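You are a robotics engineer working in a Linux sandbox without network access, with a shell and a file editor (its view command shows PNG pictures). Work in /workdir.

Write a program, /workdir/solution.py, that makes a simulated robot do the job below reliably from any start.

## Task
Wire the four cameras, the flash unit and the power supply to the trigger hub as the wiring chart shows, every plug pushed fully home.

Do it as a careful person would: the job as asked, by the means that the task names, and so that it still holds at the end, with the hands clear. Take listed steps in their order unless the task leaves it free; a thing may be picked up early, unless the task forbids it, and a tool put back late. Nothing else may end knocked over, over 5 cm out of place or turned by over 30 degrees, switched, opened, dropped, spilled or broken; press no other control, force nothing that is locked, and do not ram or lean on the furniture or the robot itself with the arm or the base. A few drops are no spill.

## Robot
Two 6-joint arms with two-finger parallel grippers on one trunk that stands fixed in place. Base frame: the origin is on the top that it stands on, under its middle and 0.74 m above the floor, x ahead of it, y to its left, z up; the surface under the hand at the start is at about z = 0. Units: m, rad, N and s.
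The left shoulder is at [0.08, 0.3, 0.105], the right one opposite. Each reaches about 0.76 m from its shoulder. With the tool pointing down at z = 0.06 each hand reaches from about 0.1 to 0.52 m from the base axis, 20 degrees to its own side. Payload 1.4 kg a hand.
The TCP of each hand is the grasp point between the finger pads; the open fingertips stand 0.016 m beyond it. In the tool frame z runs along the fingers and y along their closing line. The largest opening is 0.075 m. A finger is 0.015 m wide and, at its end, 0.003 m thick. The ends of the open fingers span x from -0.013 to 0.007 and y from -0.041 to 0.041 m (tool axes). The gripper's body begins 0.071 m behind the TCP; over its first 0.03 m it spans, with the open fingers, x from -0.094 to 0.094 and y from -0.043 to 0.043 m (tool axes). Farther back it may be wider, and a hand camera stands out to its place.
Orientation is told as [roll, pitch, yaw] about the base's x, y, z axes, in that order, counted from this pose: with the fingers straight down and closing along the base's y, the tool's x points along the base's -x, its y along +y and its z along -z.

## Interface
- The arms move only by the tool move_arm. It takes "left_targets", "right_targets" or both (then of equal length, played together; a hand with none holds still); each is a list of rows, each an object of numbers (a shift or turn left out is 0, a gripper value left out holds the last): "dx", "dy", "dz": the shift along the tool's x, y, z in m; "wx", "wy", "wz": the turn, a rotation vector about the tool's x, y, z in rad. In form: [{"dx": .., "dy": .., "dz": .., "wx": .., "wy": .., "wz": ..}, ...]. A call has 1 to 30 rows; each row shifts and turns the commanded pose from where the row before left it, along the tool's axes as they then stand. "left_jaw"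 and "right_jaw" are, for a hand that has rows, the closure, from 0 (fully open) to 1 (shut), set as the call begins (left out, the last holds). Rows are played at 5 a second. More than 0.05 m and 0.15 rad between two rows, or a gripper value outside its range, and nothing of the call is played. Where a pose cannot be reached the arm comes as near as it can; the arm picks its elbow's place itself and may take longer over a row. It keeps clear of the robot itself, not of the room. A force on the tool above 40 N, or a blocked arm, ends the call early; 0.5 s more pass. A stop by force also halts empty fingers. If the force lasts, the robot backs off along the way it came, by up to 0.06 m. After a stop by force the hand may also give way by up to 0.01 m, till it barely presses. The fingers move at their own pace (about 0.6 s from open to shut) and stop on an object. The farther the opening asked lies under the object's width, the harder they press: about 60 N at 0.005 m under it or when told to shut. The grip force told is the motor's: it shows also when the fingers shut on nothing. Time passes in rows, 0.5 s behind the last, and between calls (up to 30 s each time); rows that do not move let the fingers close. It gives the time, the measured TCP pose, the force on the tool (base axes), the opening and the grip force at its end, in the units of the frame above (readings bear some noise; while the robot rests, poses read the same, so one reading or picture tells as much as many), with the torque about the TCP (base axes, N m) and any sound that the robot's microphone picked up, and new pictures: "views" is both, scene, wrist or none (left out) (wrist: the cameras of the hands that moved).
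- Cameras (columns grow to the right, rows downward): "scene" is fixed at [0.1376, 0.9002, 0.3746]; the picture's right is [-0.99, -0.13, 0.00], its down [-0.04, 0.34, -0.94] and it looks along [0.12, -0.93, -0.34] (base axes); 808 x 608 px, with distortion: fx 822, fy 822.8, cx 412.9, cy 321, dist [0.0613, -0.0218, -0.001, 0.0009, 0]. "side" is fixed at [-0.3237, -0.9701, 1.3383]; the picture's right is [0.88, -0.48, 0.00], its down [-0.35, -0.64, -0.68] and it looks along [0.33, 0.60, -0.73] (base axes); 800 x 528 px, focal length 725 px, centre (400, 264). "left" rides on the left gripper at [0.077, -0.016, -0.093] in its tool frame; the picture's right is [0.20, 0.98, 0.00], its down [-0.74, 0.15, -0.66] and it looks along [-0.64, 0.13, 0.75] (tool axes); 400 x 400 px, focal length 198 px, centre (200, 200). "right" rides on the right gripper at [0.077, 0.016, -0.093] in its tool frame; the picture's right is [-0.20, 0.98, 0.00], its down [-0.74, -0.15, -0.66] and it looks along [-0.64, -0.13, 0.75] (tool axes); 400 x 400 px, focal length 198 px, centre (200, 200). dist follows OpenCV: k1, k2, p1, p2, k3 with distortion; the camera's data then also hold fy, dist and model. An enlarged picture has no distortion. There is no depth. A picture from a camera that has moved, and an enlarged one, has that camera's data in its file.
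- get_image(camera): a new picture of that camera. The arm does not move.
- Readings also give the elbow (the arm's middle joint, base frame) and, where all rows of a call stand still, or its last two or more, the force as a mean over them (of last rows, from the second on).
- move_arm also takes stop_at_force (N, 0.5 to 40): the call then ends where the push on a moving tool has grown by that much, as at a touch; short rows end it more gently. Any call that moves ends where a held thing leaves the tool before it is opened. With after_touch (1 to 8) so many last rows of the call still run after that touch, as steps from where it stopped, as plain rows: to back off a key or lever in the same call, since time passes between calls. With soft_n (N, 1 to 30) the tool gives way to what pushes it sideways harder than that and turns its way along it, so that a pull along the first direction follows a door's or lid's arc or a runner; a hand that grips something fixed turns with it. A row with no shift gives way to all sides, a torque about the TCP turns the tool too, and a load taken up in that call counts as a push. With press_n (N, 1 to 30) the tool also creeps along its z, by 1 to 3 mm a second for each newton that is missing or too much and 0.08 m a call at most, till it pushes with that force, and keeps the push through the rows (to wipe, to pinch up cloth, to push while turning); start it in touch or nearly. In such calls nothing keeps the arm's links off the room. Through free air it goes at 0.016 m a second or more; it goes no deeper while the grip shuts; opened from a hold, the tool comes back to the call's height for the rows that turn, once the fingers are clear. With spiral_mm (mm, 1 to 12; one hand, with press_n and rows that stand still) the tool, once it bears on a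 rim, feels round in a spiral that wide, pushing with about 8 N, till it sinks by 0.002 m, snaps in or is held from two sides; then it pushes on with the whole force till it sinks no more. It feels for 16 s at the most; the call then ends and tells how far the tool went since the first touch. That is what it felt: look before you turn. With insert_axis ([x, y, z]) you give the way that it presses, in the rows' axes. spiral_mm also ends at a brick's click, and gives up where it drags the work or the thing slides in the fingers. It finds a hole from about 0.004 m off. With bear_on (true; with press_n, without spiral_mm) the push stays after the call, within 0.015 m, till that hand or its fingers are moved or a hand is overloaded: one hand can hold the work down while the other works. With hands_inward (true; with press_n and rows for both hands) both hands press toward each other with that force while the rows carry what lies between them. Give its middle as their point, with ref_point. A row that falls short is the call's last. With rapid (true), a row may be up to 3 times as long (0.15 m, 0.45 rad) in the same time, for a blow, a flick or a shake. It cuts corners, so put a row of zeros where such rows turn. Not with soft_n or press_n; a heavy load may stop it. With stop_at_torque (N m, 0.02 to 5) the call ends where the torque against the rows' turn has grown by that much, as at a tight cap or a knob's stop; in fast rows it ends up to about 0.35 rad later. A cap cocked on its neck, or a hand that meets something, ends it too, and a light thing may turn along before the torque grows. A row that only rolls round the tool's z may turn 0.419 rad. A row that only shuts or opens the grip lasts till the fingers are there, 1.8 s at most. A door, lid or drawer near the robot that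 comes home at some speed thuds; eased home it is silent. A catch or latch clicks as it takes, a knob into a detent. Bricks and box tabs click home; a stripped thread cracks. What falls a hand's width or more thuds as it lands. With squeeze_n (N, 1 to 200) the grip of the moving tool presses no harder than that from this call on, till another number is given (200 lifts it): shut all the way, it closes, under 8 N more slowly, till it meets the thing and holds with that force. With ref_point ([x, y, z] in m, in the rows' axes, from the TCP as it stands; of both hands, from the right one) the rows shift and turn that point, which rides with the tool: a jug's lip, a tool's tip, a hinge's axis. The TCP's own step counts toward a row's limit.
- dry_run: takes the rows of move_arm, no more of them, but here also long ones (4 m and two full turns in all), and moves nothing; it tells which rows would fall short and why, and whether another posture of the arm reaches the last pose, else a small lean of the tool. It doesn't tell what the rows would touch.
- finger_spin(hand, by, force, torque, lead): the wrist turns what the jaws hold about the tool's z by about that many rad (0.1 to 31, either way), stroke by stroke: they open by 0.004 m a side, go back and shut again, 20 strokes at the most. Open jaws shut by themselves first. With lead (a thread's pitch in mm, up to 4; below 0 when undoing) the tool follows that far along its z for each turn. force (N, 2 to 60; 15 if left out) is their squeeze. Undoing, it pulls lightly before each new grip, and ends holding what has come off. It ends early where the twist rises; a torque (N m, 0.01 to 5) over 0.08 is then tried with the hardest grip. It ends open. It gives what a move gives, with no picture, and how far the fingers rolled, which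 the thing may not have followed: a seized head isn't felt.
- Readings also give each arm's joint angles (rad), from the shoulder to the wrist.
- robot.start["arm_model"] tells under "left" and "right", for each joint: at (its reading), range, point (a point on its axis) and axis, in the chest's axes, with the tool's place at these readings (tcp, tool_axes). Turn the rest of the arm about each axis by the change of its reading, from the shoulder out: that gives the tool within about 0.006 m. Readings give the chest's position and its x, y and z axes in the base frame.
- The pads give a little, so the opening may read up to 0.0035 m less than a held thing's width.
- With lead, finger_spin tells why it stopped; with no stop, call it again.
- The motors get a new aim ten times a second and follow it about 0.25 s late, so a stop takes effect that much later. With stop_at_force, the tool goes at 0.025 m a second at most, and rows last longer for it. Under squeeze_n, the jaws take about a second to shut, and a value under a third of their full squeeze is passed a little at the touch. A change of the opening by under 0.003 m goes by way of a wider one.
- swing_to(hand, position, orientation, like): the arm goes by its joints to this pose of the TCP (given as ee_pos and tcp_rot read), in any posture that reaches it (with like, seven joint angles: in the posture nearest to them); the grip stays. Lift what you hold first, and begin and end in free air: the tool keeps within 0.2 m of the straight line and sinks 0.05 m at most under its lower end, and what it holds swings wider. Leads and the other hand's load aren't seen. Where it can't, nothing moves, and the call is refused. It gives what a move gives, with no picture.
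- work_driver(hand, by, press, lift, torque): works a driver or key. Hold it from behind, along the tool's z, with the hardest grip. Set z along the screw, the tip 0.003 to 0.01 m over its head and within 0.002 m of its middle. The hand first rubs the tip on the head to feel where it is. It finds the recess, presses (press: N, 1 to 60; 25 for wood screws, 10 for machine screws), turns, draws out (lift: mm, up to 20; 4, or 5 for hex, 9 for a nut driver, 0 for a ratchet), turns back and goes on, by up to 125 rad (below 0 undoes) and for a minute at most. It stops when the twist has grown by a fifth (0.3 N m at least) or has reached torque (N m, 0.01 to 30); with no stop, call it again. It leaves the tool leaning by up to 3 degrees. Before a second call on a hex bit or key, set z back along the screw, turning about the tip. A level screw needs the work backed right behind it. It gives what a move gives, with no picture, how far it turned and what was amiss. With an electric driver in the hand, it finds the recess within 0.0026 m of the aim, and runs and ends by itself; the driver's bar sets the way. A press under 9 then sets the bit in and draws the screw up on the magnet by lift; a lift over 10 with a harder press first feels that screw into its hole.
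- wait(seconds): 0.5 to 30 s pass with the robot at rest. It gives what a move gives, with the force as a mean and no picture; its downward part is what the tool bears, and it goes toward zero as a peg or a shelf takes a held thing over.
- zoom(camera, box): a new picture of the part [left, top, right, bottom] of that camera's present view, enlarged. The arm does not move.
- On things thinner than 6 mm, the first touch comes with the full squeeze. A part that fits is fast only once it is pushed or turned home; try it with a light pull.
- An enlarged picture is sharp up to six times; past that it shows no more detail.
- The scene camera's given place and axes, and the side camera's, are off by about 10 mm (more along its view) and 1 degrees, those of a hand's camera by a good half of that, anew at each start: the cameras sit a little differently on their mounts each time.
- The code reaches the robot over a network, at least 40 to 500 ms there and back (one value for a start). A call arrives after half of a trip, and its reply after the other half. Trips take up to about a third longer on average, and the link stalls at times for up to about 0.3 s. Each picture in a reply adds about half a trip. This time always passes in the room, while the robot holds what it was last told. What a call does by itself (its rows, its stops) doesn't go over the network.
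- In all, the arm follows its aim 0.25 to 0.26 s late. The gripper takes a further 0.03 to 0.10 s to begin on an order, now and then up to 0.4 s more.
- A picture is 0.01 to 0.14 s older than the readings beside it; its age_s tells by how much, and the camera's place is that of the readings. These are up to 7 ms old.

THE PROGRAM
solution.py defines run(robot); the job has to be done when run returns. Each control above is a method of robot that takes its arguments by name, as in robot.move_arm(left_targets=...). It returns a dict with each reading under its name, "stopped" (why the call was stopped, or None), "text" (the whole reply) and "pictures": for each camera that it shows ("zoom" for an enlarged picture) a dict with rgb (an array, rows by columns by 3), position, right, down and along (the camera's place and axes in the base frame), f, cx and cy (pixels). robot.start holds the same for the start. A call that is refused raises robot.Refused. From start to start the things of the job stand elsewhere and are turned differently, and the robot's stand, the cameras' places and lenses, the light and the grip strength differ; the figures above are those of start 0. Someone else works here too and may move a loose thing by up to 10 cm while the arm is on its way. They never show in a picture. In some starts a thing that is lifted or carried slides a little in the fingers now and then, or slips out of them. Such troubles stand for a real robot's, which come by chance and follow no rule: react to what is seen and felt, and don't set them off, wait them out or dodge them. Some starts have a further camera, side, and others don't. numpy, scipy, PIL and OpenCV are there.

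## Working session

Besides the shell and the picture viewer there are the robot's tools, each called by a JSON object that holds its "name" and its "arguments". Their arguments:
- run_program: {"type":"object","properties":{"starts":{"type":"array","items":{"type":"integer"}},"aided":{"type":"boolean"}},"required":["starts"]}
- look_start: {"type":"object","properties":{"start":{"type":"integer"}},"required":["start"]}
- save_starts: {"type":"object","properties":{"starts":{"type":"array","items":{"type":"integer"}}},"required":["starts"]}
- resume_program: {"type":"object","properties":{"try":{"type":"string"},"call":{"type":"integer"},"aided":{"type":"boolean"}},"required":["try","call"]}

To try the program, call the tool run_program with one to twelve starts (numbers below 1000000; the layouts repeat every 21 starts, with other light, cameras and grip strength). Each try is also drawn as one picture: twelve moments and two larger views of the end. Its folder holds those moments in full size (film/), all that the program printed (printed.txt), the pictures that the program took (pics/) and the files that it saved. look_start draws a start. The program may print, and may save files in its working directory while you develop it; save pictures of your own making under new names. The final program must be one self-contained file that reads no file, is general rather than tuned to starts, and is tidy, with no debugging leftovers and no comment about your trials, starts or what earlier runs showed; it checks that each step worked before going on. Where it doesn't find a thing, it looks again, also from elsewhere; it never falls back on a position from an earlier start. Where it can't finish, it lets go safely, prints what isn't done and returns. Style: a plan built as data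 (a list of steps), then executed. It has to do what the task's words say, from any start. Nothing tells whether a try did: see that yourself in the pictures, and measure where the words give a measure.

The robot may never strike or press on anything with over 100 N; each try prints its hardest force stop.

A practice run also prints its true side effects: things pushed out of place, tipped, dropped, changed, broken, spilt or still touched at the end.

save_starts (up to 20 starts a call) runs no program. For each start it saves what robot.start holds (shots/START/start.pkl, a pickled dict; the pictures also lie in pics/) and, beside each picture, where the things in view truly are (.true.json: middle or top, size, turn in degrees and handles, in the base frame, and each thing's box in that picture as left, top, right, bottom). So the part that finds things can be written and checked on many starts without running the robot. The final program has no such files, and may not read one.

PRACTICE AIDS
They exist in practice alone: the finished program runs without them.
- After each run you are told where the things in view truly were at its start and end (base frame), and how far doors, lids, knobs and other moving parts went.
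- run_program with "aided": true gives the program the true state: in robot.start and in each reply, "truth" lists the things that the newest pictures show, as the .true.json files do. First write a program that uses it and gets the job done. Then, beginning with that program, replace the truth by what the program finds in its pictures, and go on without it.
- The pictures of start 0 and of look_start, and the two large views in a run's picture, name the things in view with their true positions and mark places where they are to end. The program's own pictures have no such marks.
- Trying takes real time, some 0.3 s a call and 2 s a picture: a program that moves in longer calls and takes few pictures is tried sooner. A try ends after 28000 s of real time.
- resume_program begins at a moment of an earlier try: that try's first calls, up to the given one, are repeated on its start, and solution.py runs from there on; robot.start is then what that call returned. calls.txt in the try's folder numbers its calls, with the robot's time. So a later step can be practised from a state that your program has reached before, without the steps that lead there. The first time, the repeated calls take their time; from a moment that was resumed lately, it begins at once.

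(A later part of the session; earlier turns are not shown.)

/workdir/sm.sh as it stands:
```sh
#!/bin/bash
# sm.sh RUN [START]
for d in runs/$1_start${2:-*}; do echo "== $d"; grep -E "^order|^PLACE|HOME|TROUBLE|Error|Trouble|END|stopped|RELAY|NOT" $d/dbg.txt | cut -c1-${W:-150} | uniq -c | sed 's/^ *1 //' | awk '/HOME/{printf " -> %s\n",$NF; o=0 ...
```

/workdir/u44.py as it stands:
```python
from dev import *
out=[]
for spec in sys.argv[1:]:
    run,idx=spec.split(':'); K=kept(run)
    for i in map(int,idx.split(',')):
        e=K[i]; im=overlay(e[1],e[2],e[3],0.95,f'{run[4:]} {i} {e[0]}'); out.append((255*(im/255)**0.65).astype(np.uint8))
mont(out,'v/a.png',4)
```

View /workdir/v/a.png

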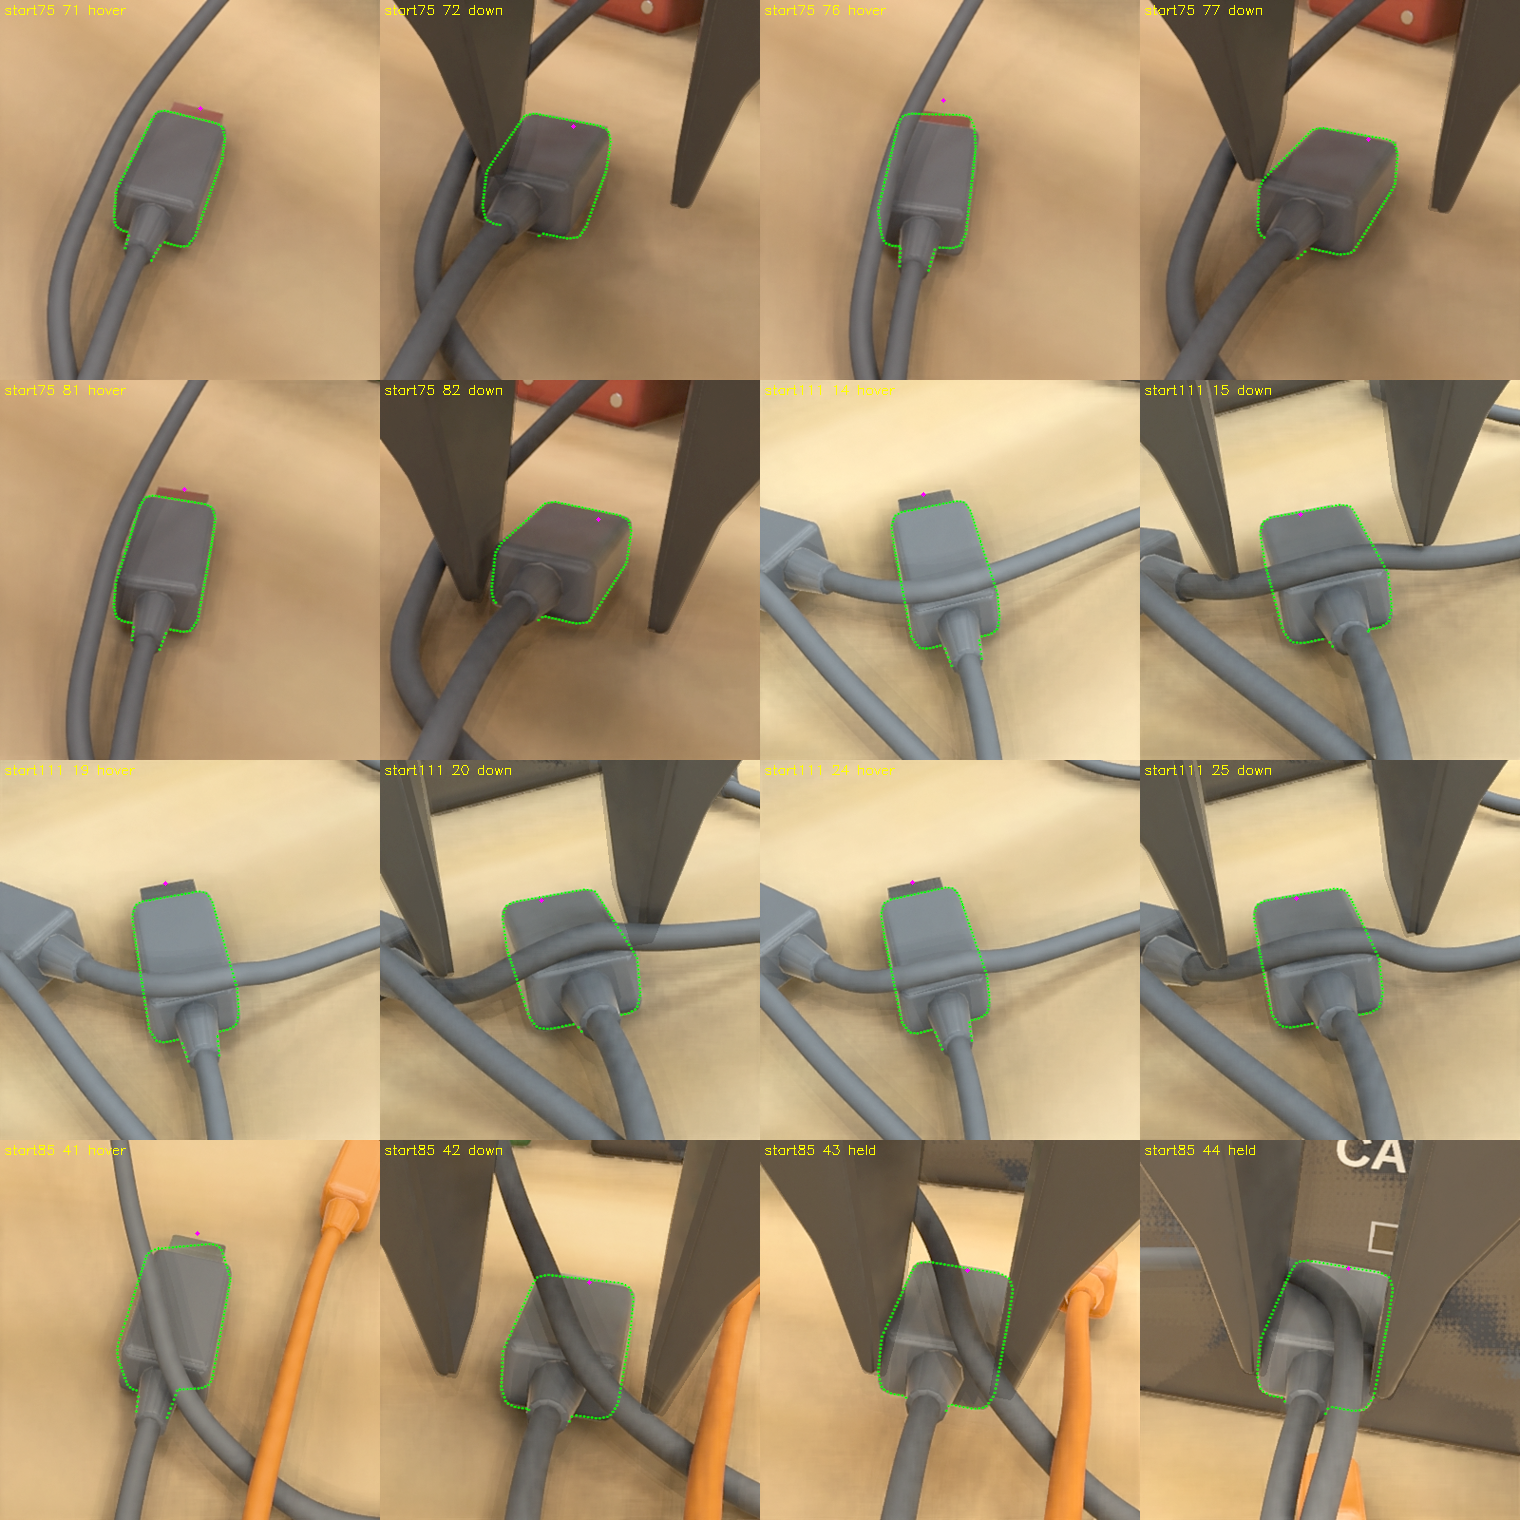

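{"name": "run_program", "arguments": {"starts": [84,86,87,88,89,91,92,93,94,95,96,97]}}

```text
start 84: the program ran to its end; ended at 1411 s after 674 calls; force stops 0; side effects: none; picture: runs/035_start84/film.png
truly, at the start (base frame, m): power lead middle [0.245, 0.35, 0.003]; power plug middle [0.329, 0.421, 0.006], turned -68.0 degrees; power plug middle [0.355, 0.358, 0.006], turned -68.0 degrees; sync lead middle [0.253, -0.32, 0.003]; sync plug middle [0.356, -0.275, 0.006], turned -84.0 degrees; sync plug middle [0.362, -0.343, 0.006], turned -84.0 degrees; data lead middle [0.176, 0.259, 0.003]; data plug middle [0.284, 0.237, 0.006], turned -120.0 degrees; data plug middle [0.25, 0.178, 0.006], turned -120.0 degrees; data lead middle [0.216, 0.138, 0.003]; data plug middle [0.327, 0.121, 0.006], turned -122.0 degrees; data plug middle [0.291, 0.063, 0.006], turned -122.0 degrees; data lead middle [0.279, 0.052, 0.003]; data plug middle [0.387, 0.037, 0.006], turned -116.0 degrees; data plug middle [0.358, -0.024, 0.006], turned -116.0 degrees; data lead middle [0.256, -0.184, 0.003]
truly, at the end (base frame, m): power lead middle [0.329, 0.24, 0.029]; power plug middle [0.421, 0.34, 0.05], turned -90.0 degrees; power plug middle [0.421, 0.14, 0.05], turned -90.0 degrees; sync lead middle [0.328, -0.159, 0.029]; sync plug middle [0.423, -0.06, 0.05], turned -90.0 degrees; sync plug middle [0.423, -0.26, 0.049], turned -91.0 degrees; data lead middle [0.325, 0.184, 0.027]; data plug middle [0.421, 0.268, 0.05], turned -90.0 degrees; data plug middle [0.421, 0.1, 0.05], turned -90.0 degrees; data lead middle [0.324, 0.126, 0.026]; data plug middle [0.421, 0.205, 0.05], turned -90.0 degrees; data plug middle [0.421, 0.06, 0.05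], turned -90.0 degrees; data lead middle [0.322, -0.075, 0.024]; data plug middle [0.421, -0.02, 0.05], turned -90.0 degrees; data plug middle [0.421, -0.125, 0.05], turned -90.0 degrees; data lead middle [0.331, -0.084, 0.028]
All six leads are plugged in.

start 86: the program ran to its end; ended at 1350 s after 654 calls; force stops 0; side effects: none; picture: runs/035_start86/film.png
truly, at the start (base frame, m): power lead middle [0.273, 0.405, 0.003]; power plug middle [0.382, 0.396, 0.006], turned -113.0 degrees; power plug middle [0.355, 0.334, 0.006], turned -113.0 degrees; sync lead middle [0.305, -0.397, 0.003]; sync plug middle [0.366, -0.304, 0.006], turned -51.0 degrees; sync plug middle [0.409, -0.357, 0.006], turned -51.0 degrees; data lead middle [0.231, 0.227, 0.003]; data plug middle [0.328, 0.278, 0.006], turned -80.0 degrees; data plug middle [0.34, 0.211, 0.006], turned -80.0 degrees; data lead middle [0.266, 0.056, 0.003]; data plug middle [0.347, 0.131, 0.006], turned -65.0 degrees; data plug middle [0.375, 0.069, 0.006], turned -65.0 degrees; data lead middle [0.241, -0.06, 0.003]; data plug middle [0.331, 0.001, 0.006], turned -74.0 degrees; data plug middle [0.35, -0.064, 0.006], turned -74.0 degrees; data lead middle [0.213, -0.195, 0.003]
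truly, at the end (base frame, m): power lead middle [0.329, 0.24, 0.029]; power plug middle [0.421, 0.34, 0.049], turned -90.0 degrees; power plug middle [0.421, 0.14, 0.05], turned -90.0 degrees; sync lead middle [0.328, -0.159, 0.03]; sync plug middle [0.422, -0.06, 0.05], turned -90.0 degrees; sync plug middle [0.423, -0.26, 0.049], turned -90.0 degrees; data lead middle [0.325, 0.184, 0.027]; data plug middle [0.421, 0.268, 0.05], turned -90.0 degrees; data plug middle [0.421, 0.1, 0.05], turned -90.0 degrees; data lead middle [0.324, 0.132, 0.026]; data plug middle [0.421, 0.205, 0.05], turned -90.0 degrees; data plug middle [0.421, 0.06, 0.05], turned -90.0 degrees; data lead middle [0.33, -0.083, 0.029]; data plug middle [0.421, 0.02, 0.05], turned -90.0 degrees; data plug middle [0.421, -0.188, 0.05], turned -90.0 degrees; data lead middle [0.321, -0.073, 0.026]
All six leads are plugged in.

start 87: the program ran to its end; ended at 1489 s after 865 calls; force stops 0; side effects: none; picture: runs/035_start87/film.png
truly, at the start (base frame, m): power lead middle [0.342, 0.419, 0.003]; power plug middle [0.446, 0.455, 0.006], turned -89.0 degrees; power plug middle [0.447, 0.387, 0.006], turned -89.0 degrees; sync lead middle [0.233, -0.321, 0.003]; sync plug middle [0.329, -0.263, 0.006], turned -76.0 degrees; sync plug middle [0.345, -0.329, 0.006], turned -76.0 degrees; data lead middle [0.277, 0.152, 0.004]; data plug middle [0.34, 0.241, 0.006], turned -54.0 degrees; data plug middle [0.38, 0.186, 0.006], turned -53.0 degrees; data lead middle [0.256, 0.117, 0.004]; data plug middle [0.364, 0.115, 0.006], turned -109.0 degrees; data plug middle [0.345, 0.054, 0.006], turned -109.0 degrees; data lead middle [0.307, 0.038, 0.003]; data plug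 middle [0.411, 0.072, 0.006], turned -90.0 degrees; data plug middle [0.411, 0.004, 0.006], turned -90.0 degrees; data lead middle [0.261, -0.165, 0.003]
truly, at the end (base frame, m): power lead middle [0.328, 0.24, 0.029]; power plug middle [0.42, 0.34, 0.049], turned -90.0 degrees; power plug middle [0.421, 0.14, 0.05], turned -90.0 degrees; sync lead middle [0.328, -0.159, 0.03]; sync plug middle [0.423, -0.06, 0.05], turned -90.0 degrees; sync plug middle [0.423, -0.26, 0.05], turned -91.0 degrees; data lead middle [0.325, 0.183, 0.027]; data plug middle [0.421, 0.268, 0.05], turned -90.0 degrees; data plug middle [0.421, 0.1, 0.05], turned -90.0 degrees; data lead middle [0.324, 0.133, 0.025]; data plug middle [0.421, 0.205, 0.05], turned -90.0 degrees; data plug middle [0.421, 0.06, 0.05], turned -90.0 degrees; data lead middle [0.321, -0.072, 0.024]; data plug middle [0.421, -0.02, 0.05], turned -90.0 degrees; data plug middle [0.421, -0.125, 0.049], turned -90.0 degrees; data lead middle [0.331, -0.084, 0.028]
plug in one end of the lead of the power supply: something is in the fingers' way
plug in one end of the lead of the power supply: something is in the fingers' way
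plug in one end of the lead of the power supply: something is in the fingers' way
plug in one end of the lead of the power supply: something is in the fingers' way
plug in one end of the lead of the power supply: something is in the fingers' way
All six leads are plugged in.

start 88: the program ran to its end; ended at 1482 s after 749 calls; force stops 0; side effects: none; picture: runs/035_start88/film.png
truly, at the start (base frame, m): power lead middle [0.228, 0.423, 0.003]; power plug middle [0.334, 0.394, 0.006], turned -124.0 degrees; power plug middle [0.296, 0.337, 0.006], turned -122.0 degrees; sync lead middle [0.261, -0.239, 0.003]; sync plug middle [0.36, -0.187, 0.006], turned -80.0 degrees; sync plug middle [0.371, -0.254, 0.006], turned -80.0 degrees; data lead middle [0.287, 0.327, 0.003]; data plug middle [0.395, 0.342, 0.006], turned -101.0 degrees; data plug middle [0.383, 0.275, 0.006], turned -100.0 degrees; data lead middle [0.23, 0.153, 0.004]; data plug middle [0.31, 0.23, 0.006], turned -64.0 degrees; data plug middle [0.338, 0.167, 0.006], turned -63.0 degrees; data lead middle [0.266, 0.09, 0.004]; data plug middle [0.373, 0.118, 0.006], turned -94.0 degrees; data plug middle [0.368, 0.051, 0.006], turned -94.0 degrees; data lead middle [0.207, -0.057, 0.003]
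truly, at the end (base frame, m): power lead middle [0.329, 0.34, 0.029]; power plug middle [0.421, 0.44, 0.05], turned -90.0 degrees; power plug middle [0.421, 0.24, 0.05], turned -90.0 degrees; sync lead middle [0.328, -0.059, 0.03]; sync plug middle [0.423, 0.04, 0.05], turned -90.0 degrees; sync plug middle [0.422, -0.16, 0.049], turned -91.0 degrees; data lead middle [0.326, 0.284, 0.025]; data plug middle [0.421, 0.368, 0.05], turned -90.0 degrees; data plug middle [0.421, 0.2, 0.05], turned -90.0 degrees; data lead middle [0.324, 0.224, 0.025]; data plug middle [0.421, 0.305, 0.05], turned -90.0 degrees; data plug middle [0.421, 0.16, 0.05], turned -90.0 degrees; data lead middle [0.359, 0.086, 0.044]; data plug middle [0.421, 0.08, 0.049], turned -90.0 degrees; data plug middle [0.421, -0.025, 0.05], turned -90.0 degrees; data lead middle [0.331, 0.016, 0.027]
All six leads are plugged in.

start 89: the program ran to its end; ended at 1622 s after 832 calls; force stops 0; side effects: none; picture: runs/035_start89/film.png
truly, at the start (base frame, m): power lead middle [0.205, 0.285, 0.004]; power plug middle [0.309, 0.32, 0.006], turned -91.0 degrees; power plug middle [0.31, 0.251, 0.006], turned -90.0 degrees; sync lead middle [0.249, -0.243, 0.003]; sync plug middle [0.361, -0.246, 0.006], turned -109.0 degrees; sync plug middle [0.338, -0.31, 0.006], turned -109.0 degrees; data lead middle [0.294, 0.229, 0.003]; data plug middle [0.403, 0.24, 0.006], turned -102.0 degrees; data plug middle [0.389, 0.174, 0.006], turned -102.0 degrees; data lead middle [0.238, 0.144, 0.03]; data plug middle [0.352, 0.147, 0.009], turned -20.0 degrees; data plug middle [0.291, 0.058, 0.012], turned -52.0 degrees; data lead middle [0.248, 0.029, 0.003]; data plug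 middle [0.353, -0.004, 0.006], turned -124.0 degrees; data plug middle [0.313, -0.058, 0.006], turned -126.0 degrees; data lead middle [0.303, -0.155, 0.003]
truly, at the end (base frame, m): power lead middle [0.329, 0.24, 0.029]; power plug middle [0.421, 0.34, 0.05], turned -90.0 degrees; power plug middle [0.421, 0.14, 0.049], turned -90.0 degrees; sync lead middle [0.328, -0.159, 0.031]; sync plug middle [0.423, -0.06, 0.05], turned -90.0 degrees; sync plug middle [0.423, -0.26, 0.049], turned -91.0 degrees; data lead middle [0.325, 0.185, 0.025]; data plug middle [0.421, 0.268, 0.049], turned -90.0 degrees; data plug middle [0.421, 0.1, 0.049], turned -91.0 degrees; data lead middle [0.324, 0.134, 0.026]; data plug middle [0.421, 0.205, 0.05], turned -90.0 degrees; data plug middle [0.421, 0.06, 0.05], turned -91.0 degrees; data lead middle [0.321, -0.074, 0.025]; data plug middle [0.421, -0.02, 0.05], turned -90.0 degrees; data plug middle [0.421, -0.125, 0.05], turned -90.0 degrees; data lead middle [0.33, -0.084, 0.031]
plug in the other end of the lead of the yellow camera: the plug did not go into CAM 4
All six leads are plugged in.

start 91: the program ran to its end; ended at 1395 s after 712 calls; force stops 1, the hardest at 40 N; side effects: none; picture: runs/035_start91/film.png
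truly, at the start (base frame, m): power lead middle [0.278, 0.301, 0.003]; power plug middle [0.387, 0.316, 0.006], turned -100.0 degrees; power plug middle [0.375, 0.249, 0.006], turned -100.0 degrees; sync lead middle [0.288, -0.321, 0.003]; sync plug middle [0.392, -0.267, 0.006], turned -90.0 degrees; sync plug middle [0.392, -0.335, 0.006], turned -90.0 degrees; data lead middle [0.272, 0.077, 0.003]; data plug middle [0.348, 0.156, 0.006], turned -62.0 degrees; data plug middle [0.38, 0.097, 0.006], turned -61.0 degrees; data lead middle [0.215, -0.025, 0.003]; data plug middle [0.312, 0.026, 0.006], turned -76.0 degrees; data plug middle [0.323, -0.039, 0.006], turned -80.0 degrees; data lead middle [0.326, -0.065, 0.003]; data plug middle [0.41, 0.011, 0.006], turned -107.0 degrees; data plug middle [0.39, -0.055, 0.006], turned -107.0 degrees; data lead middle [0.207, -0.262, 0.003]
truly, at the end (base frame, m): power lead middle [0.329, 0.14, 0.027]; power plug middle [0.421, 0.24, 0.049], turned -90.0 degrees; power plug middle [0.421, 0.04, 0.05], turned -90.0 degrees; sync lead middle [0.33, -0.267, 0.027]; sync plug middle [0.423, -0.16, 0.05], turned -89.0 degrees; sync plug middle [0.423, -0.36, 0.05], turned -90.0 degrees; data lead middle [0.346, 0.11, 0.032]; data plug middle [0.421, 0.168, 0.05], turned -90.0 degrees; data plug middle [0.421, 0.0, 0.049], turned -90.0 degrees; data lead middle [0.323, 0.027, 0.024]; data plug middle [0.42, 0.104, 0.049], turned -87.0 degrees; data plug middle [0.421, -0.04, 0.05], turned -90.0 degrees; data lead middle [0.34, -0.204, 0.032]; data plug middle [0.421, -0.08, 0.05], turned -90.0 degrees; data plug middle [0.421, -0.288, 0.05], turned -90.0 degrees; data lead middle [0.322, -0.168, 0.024]
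plug in one end of the lead of the green camera: the left arm stopped: stopped in row 1 (left hand): the force on the tool passed its limit at 40 N (the readings are from after the stop); the commanded pose is now the measured one
All six leads are plugged in.

start 92: the program ran to its end; ended at 1501 s after 721 calls; force stops 0; side effects: none; picture: runs/035_start92/film.png
truly, at the start (base frame, m): power lead middle [0.229, 0.37, 0.003]; power plug middle [0.334, 0.4, 0.006], turned -93.0 degrees; power plug middle [0.331, 0.332, 0.006], turned -93.0 degrees; sync lead middle [0.285, -0.254, 0.003]; sync plug middle [0.395, -0.233, 0.006], turned -98.0 degrees; sync plug middle [0.387, -0.301, 0.006], turned -97.0 degrees; data lead middle [0.274, 0.206, 0.003]; data plug middle [0.375, 0.248, 0.006], turned -85.0 degrees; data plug middle [0.381, 0.18, 0.006], turned -85.0 degrees; data lead middle [0.289, 0.096, 0.003]; data plug middle [0.393, 0.133, 0.006], turned -89.0 degrees; data plug middle [0.394, 0.065, 0.006], turned -89.0 degrees; data lead middle [0.232, -0.021, 0.003]; data plug middle [0.339, -0.001, 0.006], turned -98.0 degrees; data plug middle [0.33, -0.069, 0.006], turned -98.0 degrees; data lead middle [0.206, -0.213, 0.004]
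truly, at the end (base frame, m): power lead middle [0.329, 0.24, 0.029]; power plug middle [0.421, 0.34, 0.049], turned -90.0 degrees; power plug middle [0.421, 0.14, 0.05], turned -90.0 degrees; sync lead middle [0.328, -0.159, 0.03]; sync plug middle [0.423, -0.06, 0.05], turned -90.0 degrees; sync plug middle [0.422, -0.26, 0.049], turned -90.0 degrees; data lead middle [0.326, 0.184, 0.024]; data plug middle [0.421, 0.268, 0.049], turned -90.0 degrees; data plug middle [0.421, 0.1, 0.05], turned -90.0 degrees; data lead middle [0.323, 0.132, 0.026]; data plug middle [0.421, 0.205, 0.05], turned -90.0 degrees; data plug middle [0.421, 0.06, 0.05], turned -90.0 degrees; data lead middle [0.33, -0.083, 0.029]; data plug middle [0.421, 0.02, 0.05], turned -90.0 degrees; data plug middle [0.421, -0.188, 0.05], turned -91.0 degrees; data lead middle [0.321, -0.073, 0.025]
All six leads are plugged in.

start 93: the program ran to its end; ended at 1576 s after 838 calls; force stops 0; side effects: none; picture: runs/035_start93/film.png
truly, at the start (base frame, m): power lead middle [0.312, 0.191, 0.003]; power plug middle [0.418, 0.198, 0.006], turned -98.0 degrees; power plug middle [0.408, 0.131, 0.006], turned -98.0 degrees; sync lead middle [0.325, -0.47, 0.003]; sync plug middle [0.418, -0.406, 0.006], turned -73.0 degrees; sync plug middle [0.437, -0.471, 0.006], turned -73.0 degrees; data lead middle [0.194, 0.128, 0.004]; data plug middle [0.304, 0.141, 0.006], turned -101.0 degrees; data plug middle [0.289, 0.074, 0.006], turned -100.0 degrees; data lead middle [0.267, 0.068, 0.003]; data plug middle [0.37, 0.031, 0.006], turned -128.0 degrees; data plug middle [0.328, -0.022, 0.006], turned -128.0 degrees; data lead middle [0.285, -0.075, 0.003]; data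 plug middle [0.394, -0.035, 0.006], turned -103.0 degrees; data plug middle [0.378, -0.102, 0.006], turned -103.0 degrees; data lead middle [0.28, -0.276, 0.003]
truly, at the end (base frame, m): power lead middle [0.327, 0.145, 0.036]; power plug middle [0.421, 0.24, 0.05], turned -89.0 degrees; power plug middle [0.421, 0.04, 0.049], turned -90.0 degrees; sync lead middle [0.328, -0.259, 0.03]; sync plug middle [0.423, -0.16, 0.05], turned -90.0 degrees; sync plug middle [0.423, -0.36, 0.049], turned -91.0 degrees; data lead middle [0.325, 0.08, 0.027]; data plug middle [0.421, 0.167, 0.049], turned -88.0 degrees; data plug middle [0.421, 0.0, 0.05], turned -90.0 degrees; data lead middle [0.324, 0.033, 0.025]; data plug middle [0.421, 0.105, 0.05], turned -90.0 degrees; data plug middle [0.421, -0.04, 0.05], turned -90.0 degrees; data lead middle [0.333, -0.196, 0.029]; data plug middle [0.421, -0.08, 0.05], turned -90.0 degrees; data plug middle [0.421, -0.288, 0.05], turned -90.0 degrees; data lead middle [0.321, -0.173, 0.024]
All six leads are plugged in.

start 94: the program ran to its end; ended at 1671 s after 1059 calls; force stops 0; side effects: none; picture: runs/035_start94/film.png
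truly, at the start (base frame, m): power lead middle [0.24, 0.261, 0.003]; power plug middle [0.33, 0.324, 0.006], turned -73.0 degrees; power plug middle [0.349, 0.259, 0.006], turned -73.0 degrees; sync lead middle [0.174, -0.379, 0.003]; sync plug middle [0.274, -0.328, 0.006], turned -81.0 degrees; sync plug middle [0.285, -0.395, 0.006], turned -81.0 degrees; data lead middle [0.226, 0.09, 0.003]; data plug middle [0.298, 0.173, 0.006], turned -59.0 degrees; data plug middle [0.333, 0.114, 0.006], turned -59.0 degrees; data lead middle [0.283, -0.017, 0.003]; data plug middle [0.387, 0.019, 0.006], turned -89.0 degrees; data plug middle [0.388, -0.049, 0.006], turned -89.0 degrees; data lead middle [0.208, -0.142, 0.004]; data plug middle [0.311, -0.102, 0.006], turned -88.0 degrees; data plug middle [0.314, -0.17, 0.006], turned -87.0 degrees; data lead middle [0.298, -0.19, 0.003]
truly, at the end (base frame, m): power lead middle [0.329, 0.14, 0.03]; power plug middle [0.421, 0.24, 0.05], turned -90.0 degrees; power plug middle [0.421, 0.04, 0.05], turned -91.0 degrees; sync lead middle [0.172, -0.379, 0.003]; sync plug middle [0.268, -0.324, 0.006], turned -79.0 degrees; sync plug middle [0.285, -0.395, 0.006], turned -81.0 degrees; data lead middle [0.325, 0.084, 0.028]; data plug middle [0.421, 0.168, 0.05], turned -90.0 degrees; data plug middle [0.421, 0.0, 0.05], turned -91.0 degrees; data lead middle [0.324, 0.032, 0.025]; data plug middle [0.421, 0.105, 0.05], turned -90.0 degrees; data plug middle [0.421, -0.04, 0.05], turned -90.0 degrees; data lead middle [0.33, -0.184, 0.031]; data plug middle [0.421, -0.08, 0.05], turned -90.0 degrees; data plug middle [0.421, -0.288, 0.05], turned -90.0 degrees; data lead middle [0.321, -0.171, 0.025]
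plug in one end of the lead of the flash unit: the plug lies otherwise than it seemed
Not done: plug in one end of the lead of the flash unit; plug in the other end of the lead of the flash unit; make sure that every plug is still home

start 95: the program ran to its end; ended at 1338 s after 682 calls; force stops 0; side effects: none; picture: runs/035_start95/film.png
truly, at the start (base frame, m): power lead middle [0.206, 0.323, 0.029]; power plug middle [0.296, 0.383, 0.006], turned 17.0 degrees; power plug middle [0.305, 0.302, 0.01], turned -13.0 degrees; sync lead middle [0.257, -0.306, 0.003]; sync plug middle [0.357, -0.256, 0.006], turned -82.0 degrees; sync plug middle [0.367, -0.324, 0.006], turned -82.0 degrees; data lead middle [0.247, 0.249, 0.003]; data plug middle [0.355, 0.27, 0.006], turned -97.0 degrees; data plug middle [0.346, 0.203, 0.006], turned -96.0 degrees; data lead middle [0.221, 0.089, 0.004]; data plug middle [0.321, 0.133, 0.006], turned -84.0 degrees; data plug middle [0.328, 0.067, 0.006], turned -84.0 degrees; data lead middle [0.279, 0.025, 0.003]; data plug middle [0.388, 0.023, 0.006], turned -107.0 degrees; data plug middle [0.367, -0.041, 0.006], turned -109.0 degrees; data lead middle [0.288, -0.152, 0.003]
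truly, at the end (base frame, m): power lead middle [0.328, 0.241, 0.034]; power plug middle [0.421, 0.34, 0.05], turned -90.0 degrees; power plug middle [0.421, 0.14, 0.049], turned -177.0 degrees; sync lead middle [0.328, -0.159, 0.028]; sync plug middle [0.422, -0.06, 0.05], turned -90.0 degrees; sync plug middle [0.423, -0.26, 0.049], turned -91.0 degrees; data lead middle [0.325, 0.184, 0.027]; data plug middle [0.421, 0.268, 0.05], turned -90.0 degrees; data plug middle [0.421, 0.1, 0.05], turned -90.0 degrees; data lead middle [0.324, 0.129, 0.025]; data plug middle [0.421, 0.205, 0.05], turned -90.0 degrees; data plug middle [0.421, 0.06, 0.05], turned -90.0 degrees; data lead middle [0.323, -0.079, 0.023]; data plug middle [0.421, -0.02, 0.05], turned -89.0 degrees; data plug middle [0.421, -0.125, 0.049], turned -90.0 degrees; data lead middle [0.331, -0.085, 0.027]
All six leads are plugged in.

start 96: the program ran to its end; ended at 1346 s after 646 calls; force stops 0; side effects: none; picture: runs/035_start96/film.png
truly, at the start (base frame, m): power lead middle [0.313, 0.45, 0.003]; power plug middle [0.419, 0.42, 0.006], turned -124.0 degrees; power plug middle [0.381, 0.364, 0.006], turned -124.0 degrees; sync lead middle [0.192, -0.248, 0.004]; sync plug middle [0.303, -0.233, 0.006], turned -98.0 degrees; sync plug middle [0.291, -0.295, 0.006], turned -98.0 degrees; data lead middle [0.201, 0.204, 0.004]; data plug middle [0.288, 0.272, 0.006], turned -69.0 degrees; data plug middle [0.309, 0.212, 0.006], turned -70.0 degrees; data lead middle [0.239, 0.12, 0.004]; data plug middle [0.349, 0.125, 0.006], turned -106.0 degrees; data plug middle [0.33, 0.059, 0.006], turned -106.0 degrees; data lead middle [0.263, -0.047, 0.003];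 data plug middle [0.359, 0.005, 0.006], turned -80.0 degrees; data plug middle [0.371, -0.062, 0.006], turned -80.0 degrees; data lead middle [0.207, -0.166, 0.003]
truly, at the end (base frame, m): power lead middle [0.328, 0.24, 0.028]; power plug middle [0.421, 0.34, 0.049], turned -90.0 degrees; power plug middle [0.421, 0.14, 0.049], turned -90.0 degrees; sync lead middle [0.328, -0.159, 0.032]; sync plug middle [0.423, -0.06, 0.05], turned -90.0 degrees; sync plug middle [0.423, -0.26, 0.05], turned -91.0 degrees; data lead middle [0.325, 0.184, 0.026]; data plug middle [0.421, 0.268, 0.05], turned -90.0 degrees; data plug middle [0.421, 0.1, 0.05], turned -90.0 degrees; data lead middle [0.324, 0.133, 0.025]; data plug middle [0.421, 0.205, 0.049], turned -90.0 degrees; data plug middle [0.421, 0.06, 0.05], turned -90.0 degrees; data lead middle [0.321, -0.074, 0.024]; data plug middle [0.421, -0.02, 0.049], turned -90.0 degrees; data plug middle [0.421, -0.125, 0.049], turned -90.0 degrees; data lead middle [0.329, -0.083, 0.03]
All six leads are plugged in.

start 97: the program ran to its end; ended at 1158 s after 673 calls; force stops 0; side effects: none; picture: runs/035_start97/film.png
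truly, at the start (base frame, m): power lead middle [0.293, 0.271, 0.003]; power plug middle [0.373, 0.297, 0.006], turned -62.0 degrees; power plug middle [0.405, 0.237, 0.006], turned -62.0 degrees; sync lead middle [0.278, -0.282, 0.004]; sync plug middle [0.39, -0.272, 0.006], turned -102.0 degrees; sync plug middle [0.374, -0.338, 0.006], turned -104.0 degrees; data lead middle [0.177, 0.244, 0.003]; data plug middle [0.286, 0.237, 0.006], turned -111.0 degrees; data plug middle [0.262, 0.174, 0.006], turned -111.0 degrees; data lead middle [0.27, 0.143, 0.003]; data plug middle [0.383, 0.172, 0.006], turned -125.0 degrees; data plug middle [0.344, 0.116, 0.006], turned -125.0 degrees; data lead middle [0.271, 0.027, 0.003]; data plug middle [0.38, 0.018, 0.006], turned -113.0 degrees; data plug middle [0.354, -0.045, 0.006], turned -113.0 degrees; data lead middle [0.236, -0.208, 0.003]
truly, at the end (base frame, m): power lead middle [0.336, 0.257, 0.026]; power plug middle [0.421, 0.34, 0.049], turned -90.0 degrees; power plug middle [0.421, 0.14, 0.05], turned -90.0 degrees; sync lead middle [0.327, -0.159, 0.031]; sync plug middle [0.423, -0.06, 0.05], turned -90.0 degrees; sync plug middle [0.423, -0.26, 0.049], turned -91.0 degrees; data lead middle [0.326, 0.184, 0.026]; data plug middle [0.421, 0.268, 0.05], turned -90.0 degrees; data plug middle [0.421, 0.1, 0.05], turned -90.0 degrees; data lead middle [0.336, 0.101, 0.026]; data plug middle [0.421, 0.205, 0.049], turned -90.0 degrees; data plug middle [0.421, 0.06, 0.05], turned -90.0 degrees; data lead middle [0.321, -0.072, 0.025]; data plug middle [0.421, -0.02, 0.049], turned -90.0 degrees; data plug middle [0.421, -0.125, 0.05], turned -90.0 degrees; data lead middle [0.33, -0.084, 0.031]
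All six leads are plugged in.
```

```bash
cd /workdir; for s in 94 91 87 89 93; do ./sm.sh 035 $s | cut -c1-170 | grep -v "^PLACE.* -> 1$"; done; grep -B14 -A8 "^TROUBLE" runs/035_start91/dbg.txt | grep -v "^leads" | cut -c1-150
```

```text
== runs/035_start94
order 5.99 [('green', 77), ('blue', -43), ('red', 231), ('power', 381), ('yellow', -80), ('flash', -268)]
RELAY sync [-166.3 -268.8    6. ] 10 -> [-170.  -243.8    6. ] 17 right -0.25 0.022 0.0 FLASH
RELAY sync [-170.  -247.5    6. ] 15 -> [-170.  -272.5    6. ] 8 right -0.25 0.022 0.0 FLASH
RELAY sync [-171.3 -271.3    6. ] 10 -> [-170.  -246.3    6. ] 17 right -0.25 0.022 0.0 FLASH
RELAY sync [-171.3 -248.8    6. ] 20 -> [-170.  -223.8    6. ] 27 right 0 0.05 0 FLASH
RELAY sync [-168.8 -226.3    6. ] 25 -> [-170.  -251.3    6. ] 19 right -0.25 0.022 0.0 FLASH
RELAY sync [-170.  -251.3    6. ] 15 -> [-182.5 -226.3    6. ] 23 right -0.25 0.022 0.0 FLASH
RELAY sync [-183.8 -228.8    6. ] 25 -> [-182.5 -253.8    6. ] 18 right -0.25 0.022 0.0 FLASH
RELAY sync [-182.5 -253.8    6. ] 20 -> [-170.  -228.8    6. ] 26 right -0.25 0.022 0.0 FLASH
RELAY sync [-170.  -232.5    6. ] 25 -> [-170.  -257.5    6. ] 19 right -0.25 0.022 0.0 FLASH
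RELAY sync [-171.3 -258.8    6. ] 15 -> [-170.  -233.8    6. ] 22 right -0.25 0.022 0.0 FLASH
PLACE sync [-171.3 -235.     6. ] 25 -> FLASH right -0.5 65
TROUBLE the plug lies otherwise than it seemed
RELAY sync [-169.5 -235.5    7.3] 22 -> [-170.  -260.5    6. ] 15 right 0 0.05 0 FLASH
RELAY sync [-168.8 -258.8    6. ] 10 -> [-170.  -233.8    6. ] 17 right -0.25 0.022 0.0 FLASH
RELAY sync [-168.8 -236.3    6. ] 20 -> [-170.  -261.3    6. ] 13 right -0.25 0.022 0.0 FLASH
RELAY sync [-172.5 -260.     6. ] 15 -> [-170. -235.    6.] 22 right -0.25 0.022 0.0 FLASH
RELAY sync [-170.  -238.8    6. ] 20 -> [-170.  -263.8    6. ] 13 right -0.25 0.022 0.0 FLASH
NOT DONE 10
END 1696 cpu 126
== runs/035_start91
order 7.64 [('yellow', -143), ('flash', -209), ('blue', 69), ('red', 215), ('green', 85), ('power', 374)]
PLACE data [-122.5   85.     5.5] 15 -> camera 2 from the left left -0.5 4
TROUBLE the left arm stopped: stopped in row 1 (left hand): the force on the tool passed its limit at 40 N (the readings are from after the stop); the
PLACE data [-120.    87.5    5.5] 10 -> camera 2 from the left left -0.5 7 -> 2
END 1558 cpu 92
== runs/035_start87
order 11.35 [('yellow', 30), ('red', 200), ('green', 72), ('power', 412), ('blue', -128), ('flash', -304)]
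RELAY power [ 10. 345.   6.] 0 -> [-57.5 320.    6. ] -7 left -0.5 0.05 0 POWER
TROUBLE something is in the fingers' way
RELAY power [  8.7 343.7   6. ] 0 -> [-57.5 318.7   6. ] -7 left -0.5 0.05 0 POWER
TROUBLE something is in the fingers' way
RELAY power [ 11.2 345.    6. ] 0 -> [-57.5 320.    6. ] -7 left -0.5 0.05 0 POWER
TROUBLE something is in the fingers' way
RELAY power [ 12.5 345.    6. ] 0 -> [-57.5 320.    6. ] -7 left -0.5 0.05 0 POWER
TROUBLE something is in the fingers' way
RELAY power [  8.7 343.7   6. ] 0 -> [-57.5 318.7   6. ] -7 left -0.5 0.05 0 POWER
TROUBLE something is in the fingers' way
RELAY power [ 12.5 343.7   6. ] 0 -> [-57.5 318.7   6. ] -7 left -0.5 0.05 0 POWER
END 1586 cpu 107
== runs/035_start89
order 8.4 [('red', 195), ('green', 101), ('power', 276), ('blue', -161), ('yellow', -48), ('flash', -286)]
PLACE data [-77.5 100.    5.5] -5 -> camera 2 from the left left -0.5 35
TROUBLE laid flat
PLACE data [-71.3 -50.    5.5] 25 -> CAM 4 right -0.5 24
TROUBLE the plug did not go into CAM 4
END 1762 cpu 98
== runs/035_start93
order 18.41 [('yellow', -163), ('blue', 24), ('power', 256), ('flash', -348), ('red', 199), ('green', 89)]
RELAY data [-57.5 -42.5   5.5] -15 -> [-95.  -42.5   5.5] -18 right -0.5 0.026 0.0 camera 4 from the left
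RELAY data [-62.5  88.7   5.5] -35 -> [-70.  138.7   5.5] -24 left -0.5 0.026 0.0 camera 2 from the left
RELAY sync [ -18.8 -347.5    6. ] 15 -> [ -57.5 -335.     6. ] 21 right -0.5 0.05 0 FLASH
RELAY sync [ -42.5 -331.3    6. ] -50 -> [ -70.  -331.3    6. ] -46 right -0.5 0.05 0 the flash's SYNC
PLACE data [-128.8  198.7    5.5] -10 -> camera 1 from the left left -0.5 24 -> 2
PLACE data [-62.5 130.    5.5] -25 -> camera 2 from the left left -0.5 27 -> 2
END 1653 cpu 100
     F 5 [  3.6 229.3  50.8] [-1.  -0.8 -0.6] False
     F 13 [  6.1 229.2  50.7] [-4.4  2.1 -3.2] False
     F 18 [ 10.9 229.4  50.7] [-1.2 -0.5 -2.6] True
  HOME camera 1 from the left after 1
   seat [  1.4 229.4  49.9] [-0.9  0.1  0.1] [-0.2  0.4 -0.4] 0.0 0.89
      [66 table t=993]
PLACE data [-122.5   85.     5.5] 15 -> camera 2 from the left left -0.5 4
   hover [2.8 1.7 3.2] [ 6.1 -6.3 -1.4] z 8.7 [0.36, 0.3, 0.13, 0.09, 0.38, 0.29]
   parted 30.000000000000004 [-0.  0.  0.] [-0.2  0.6  0. ] [-0.3  0.  -1.1]
   down [-0.3  3.8  4.6] z 6.3 0.49 [-0.5  0.3  2.1] [ 0.9 -2.2 -2.5]
   down [0.4 3.9 3.9] z 5.7 0.62 [-1.9  3.9  3.1] [ 1.5 -5.  -5. ]
   down [0.1 3.9 3.8] z 5.1 0.63 [-2.8  3.7  3.4] [ 2.1 -5.  -5. ]
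   closed 15.9 [-3.6  2.7  4.1]
TROUBLE the left arm stopped: stopped in row 1 (left hand): the force on the tool passed its limit at 40 N (the readings are from after the stop); the
      [71 table t=1090]
PLACE data [-120.    87.5    5.5] 10 -> camera 2 from the left left -0.5 7
   hover [-1.9  3.   0.6] [ 0.1 -2.6 -0. ] z 6.1 [0.41, 0.28, 0.06, 0.02, 0.42, 0.26]
   parted 34.99999999999999 [-0.  0.  0.] [ 0.4 -0.1 -0.4] [-1.6  1.  -0.1]
   down [-1.5  2.2  4.2] z 6.0 0.7 [-1.   0.9  2.1] [ 1.1 -1.3 -3.7]
   down [-1.4  2.1  3.9] z 5.6 0.69 [-1.3  1.1  4.5] [ 2.5 -2.9 -5. ]
   down [-1.4  2.1  3.9] z 5.6 0.68 [-2.   1.5  4.9] [ 3.9 -4.4 -5. ]
```

```bash
cd /workdir && awk '$2>1020 && $2<1075' runs/035_start91/calls.txt | head -40; ls runs/035_start91 runs/035_start91/film | head -30; sed -n '/\[71 table/,/END/p' runs/035_start91/dbg.txt | grep -v "^leads" | cut -c1-140 | head -42; grep -A3 "seat" runs/035_start91/dbg.txt | tail -22 | cut -c1-140; rm -f v/a.png; python u44.py 035_start91:67,68,69,70,72,73,75,76
```

```text
528 1020.6 s move_arm
529 1022.1 s move_arm
530 1024.5 s move_arm
531 1025.6 s move_arm
532 1030.0 s move_arm
533 1030.2 s zoom
534 1031.4 s move_arm
535 1034.0 s move_arm
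536 1036.8 s move_arm
537 1037.1 s get_image
538 1039.0 s move_arm
539 1039.2 s get_image
540 1041.0 s move_arm
541 1041.3 s get_image
542 1043.2 s move_arm
543 1043.5 s get_image
544 1044.6 s move_arm
545 1047.4 s move_arm
546 1050.2 s move_arm
547 1050.4 s get_image
548 1052.3 s move_arm
549 1052.6 s get_image
550 1054.5 s move_arm
551 1054.7 s get_image
552 1056.6 s move_arm
553 1056.8 s get_image
554 1057.9 s move_arm
555 1060.9 s move_arm
556 1062.7 s dry_run
557 1069.1 s move_arm
558 1069.3 s zoom
559 1070.2 s dry_run
560 1074.5 s move_arm
561 1074.7 s zoom
runs/035_start91:
calls.txt
dbg.txt
film
film.png
keep.pkl
pics
printed.txt
solution.py

runs/035_start91/film:
00_0s.png
01_32s.png
02_84s.png
03_148s.png
04_212s.png
05_332s.png
06_465s.png
07_715s.png
08_840s.png
09_986s.png
10_1215s.png
11_1395s.png
      [71 table t=1090]
PLACE data [-120.    87.5    5.5] 10 -> camera 2 from the left left -0.5 7
   hover [-1.9  3.   0.6] [ 0.1 -2.6 -0. ] z 6.1 [0.41, 0.28, 0.06, 0.02, 0.42, 0.26]
   parted 34.99999999999999 [-0.  0.  0.] [ 0.4 -0.1 -0.4] [-1.6  1.  -0.1]
   down [-1.5  2.2  4.2] z 6.0 0.7 [-1.   0.9  2.1] [ 1.1 -1.3 -3.7]
   down [-1.4  2.1  3.9] z 5.6 0.69 [-1.3  1.1  4.5] [ 2.5 -2.9 -5. ]
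   down [-1.4  2.1  3.9] z 5.6 0.68 [-2.   1.5  4.9] [ 3.9 -4.4 -5. ]
   closed 15.6 [-1.7  1.9  4.3]
   held [-0.6  0.1  0.8] [ 0.1 -0.6 -0. ] [0.77, 0.73, 0.82, 0.71, 0.6]
   held [ 0.2 -0.1 -0.1] [ 0.  -0.4 -0.1] [0.73, 0.69, 0.72, 0.58, 0.62]
      lag 3.4 True [ 0.4 -0.7  0.3]
   held [-0.2 -0.1  0.2] [-0.2 -0.2 -0.1] [0.66, 0.62, 0.63, 0.6, 0.67]
   socket [ 0.   1.  -0.3] 0.63 1.0
  try 0 0 0 depth 0.0
      lag 3.4 True [-1.1 -0.9  0.2]
   line up [ 0.2 -3.8  0.2]
   line up [-0.4 -2.1  0.1]
   line up [ 0.4 -1.  -0.2]
   touch [ 3.4 -1.6  1.8] [-1.2 -1.6 -0.4] False
     F 5 [  3.7 164.7  51.7] [-1.5 -4.2  1.7] False
     F 13 [  3.8 164.7  51.8] [ 0.2 -4.   0.6] False
  try 1 0 0 depth 2.6
   line up [ 1.1 -1.2  0.6]
   line up [-0.1 -0.2 -0.1]
   touch [1.5 1.2 2. ] [-2.6 -0.8  1.8] False
     F 5 [  4.5 167.7  51.1] [-3.1 -2.8  1.9] False
     F 13 [  6.8 168.   52.2] [-0.2 -3.1  0.8] False
     F 18 [ 10.5 167.7  52.7] [-4.3  0.2 -2.7] True
  HOME camera 2 from the left after 2
      lag 4.0 False [ 2.7 -1.9  1.6]
   seat [  1.  167.8  52. ] [-2.8 -1.3 -1.5] [ 0.1 -2.6  0.1] 0.0 0.82
     F 12 [  9.4 168.9  53.5] [-6.3  1.  -1.1] False
     F 19 [  9.9 168.7  53.7] [-4.2 -0.3  1.4] False
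   PRESSED again [-1.1  0.7  1.3] False
   seat [  1.  167.8  52. ] [-2.4 -1.8 -1.4] [-0.2 -1.  -2.5] 0 0.83
      [82 table t=1295]
PLACE data [-106.3   22.5    5.5] -50 -> CAM 2 right -0.5 48
   hover [1.  2.7 1.1] [-0.9 -0.6  3.3] z 6.6 [0.62, 0.37, 0.62, 0.37]
   down [ 1.6 -1.1  1.1] z 6.7 0.81 [ 0.6  0.4 -0.5] [-0.9  0.5 -1. ]
   closed 15.8 [-2.  -1.9 -0.6]
   held [-0.7 -0.1  0.7] [-0.  -0.1  0.1] [0.87, 0.8, 0.86, 0.81, 0.8]
   held [-0.6 -0.   0.4] [-0. -1. -0.] [0.94, 0.85, 0.95, 0.91, 0.81]
      [98 table t=1457]
leads [(300, -59, 331, 55, 0.94)]
PLACE power [-58.8 331.2   6. ] 55 -> the supply's OUT left -0.5 104
--
   seat [  1.7 301.7  49.4] [-0.7 -0.1 -0.3] [-0.1 -0.3 -0.3] 0.0 0.85
   seat [-0.5 60.3 50.2] [-1.7  1.9  0.1] [-0.2 -0.6 -7.5] 0.91 0.9
     F 12 [ 9.3 61.7 50.4] [-4.4  1.7 -1.4] False
     F 19 [10.4 61.6 50.7] [ 0.7 -6.1  1.2] False
   PRESSED again [ 0.3  0.4 -0.5] False
   seat [-0.5 60.3 50.2] [-0.6  0.6 -0.1] [ 0.2 -1.  -0.2] 0 0.91
   seat [  1.8 102.1  48.9] [-1.1 -1.5 -0. ] [-0.1 -0.1 -0.4] 0.95 0.95
   seat [ -1.4 166.   50.6] [ 0.3 -0.1  0. ] [ 0.2 -0.3  4.9] 0.83 0.84
   seat [  0.5 229.5  50. ] [-0.2 -0.2  0. ] [-0.1  0.2 -0.2] 0.89 0.89
   seat [  1.  301.6  49.1] [-0.4 -1.1 -0. ] [-0.  -0.2 -0.1] 0.85 0.86
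   seat [ 0.5 20.1 50.5] [0.  0.6 0. ] [-0.1  0.2  0.1] 0.92 0.91
   seat [ -0.1 -19.3  50.6] [ 0.8 -1.   0. ] [-0.1  0.3 -0.2] 0.92 0.92
   seat [ -0.1 -59.2  50.9] [-0.3 -0.4 -0. ] [-0.2  0.1 -0.1] 0.92 0.93
   seat [  0.5 -99.5  49.8] [-0.1  0.6 -0. ] [0.1 0.7 0.7] 0.99 0.99
   seat [  -0.2 -164.    51. ] [-0.1 -0.8  0. ] [ 0.   0.4 -0.3] 0.91 0.91
   seat [  -0.2 -227.2   50.7] [-0.2  0.1 -0. ] [-0.1  0.5 -0.4] 0.88 0.88
   seat [   0.4 -299.5   49.4] [ 0.1  0.1 -0. ] [ 0.1  0.9 -0.6] 0.81 0.81
END 1558 cpu 92
```

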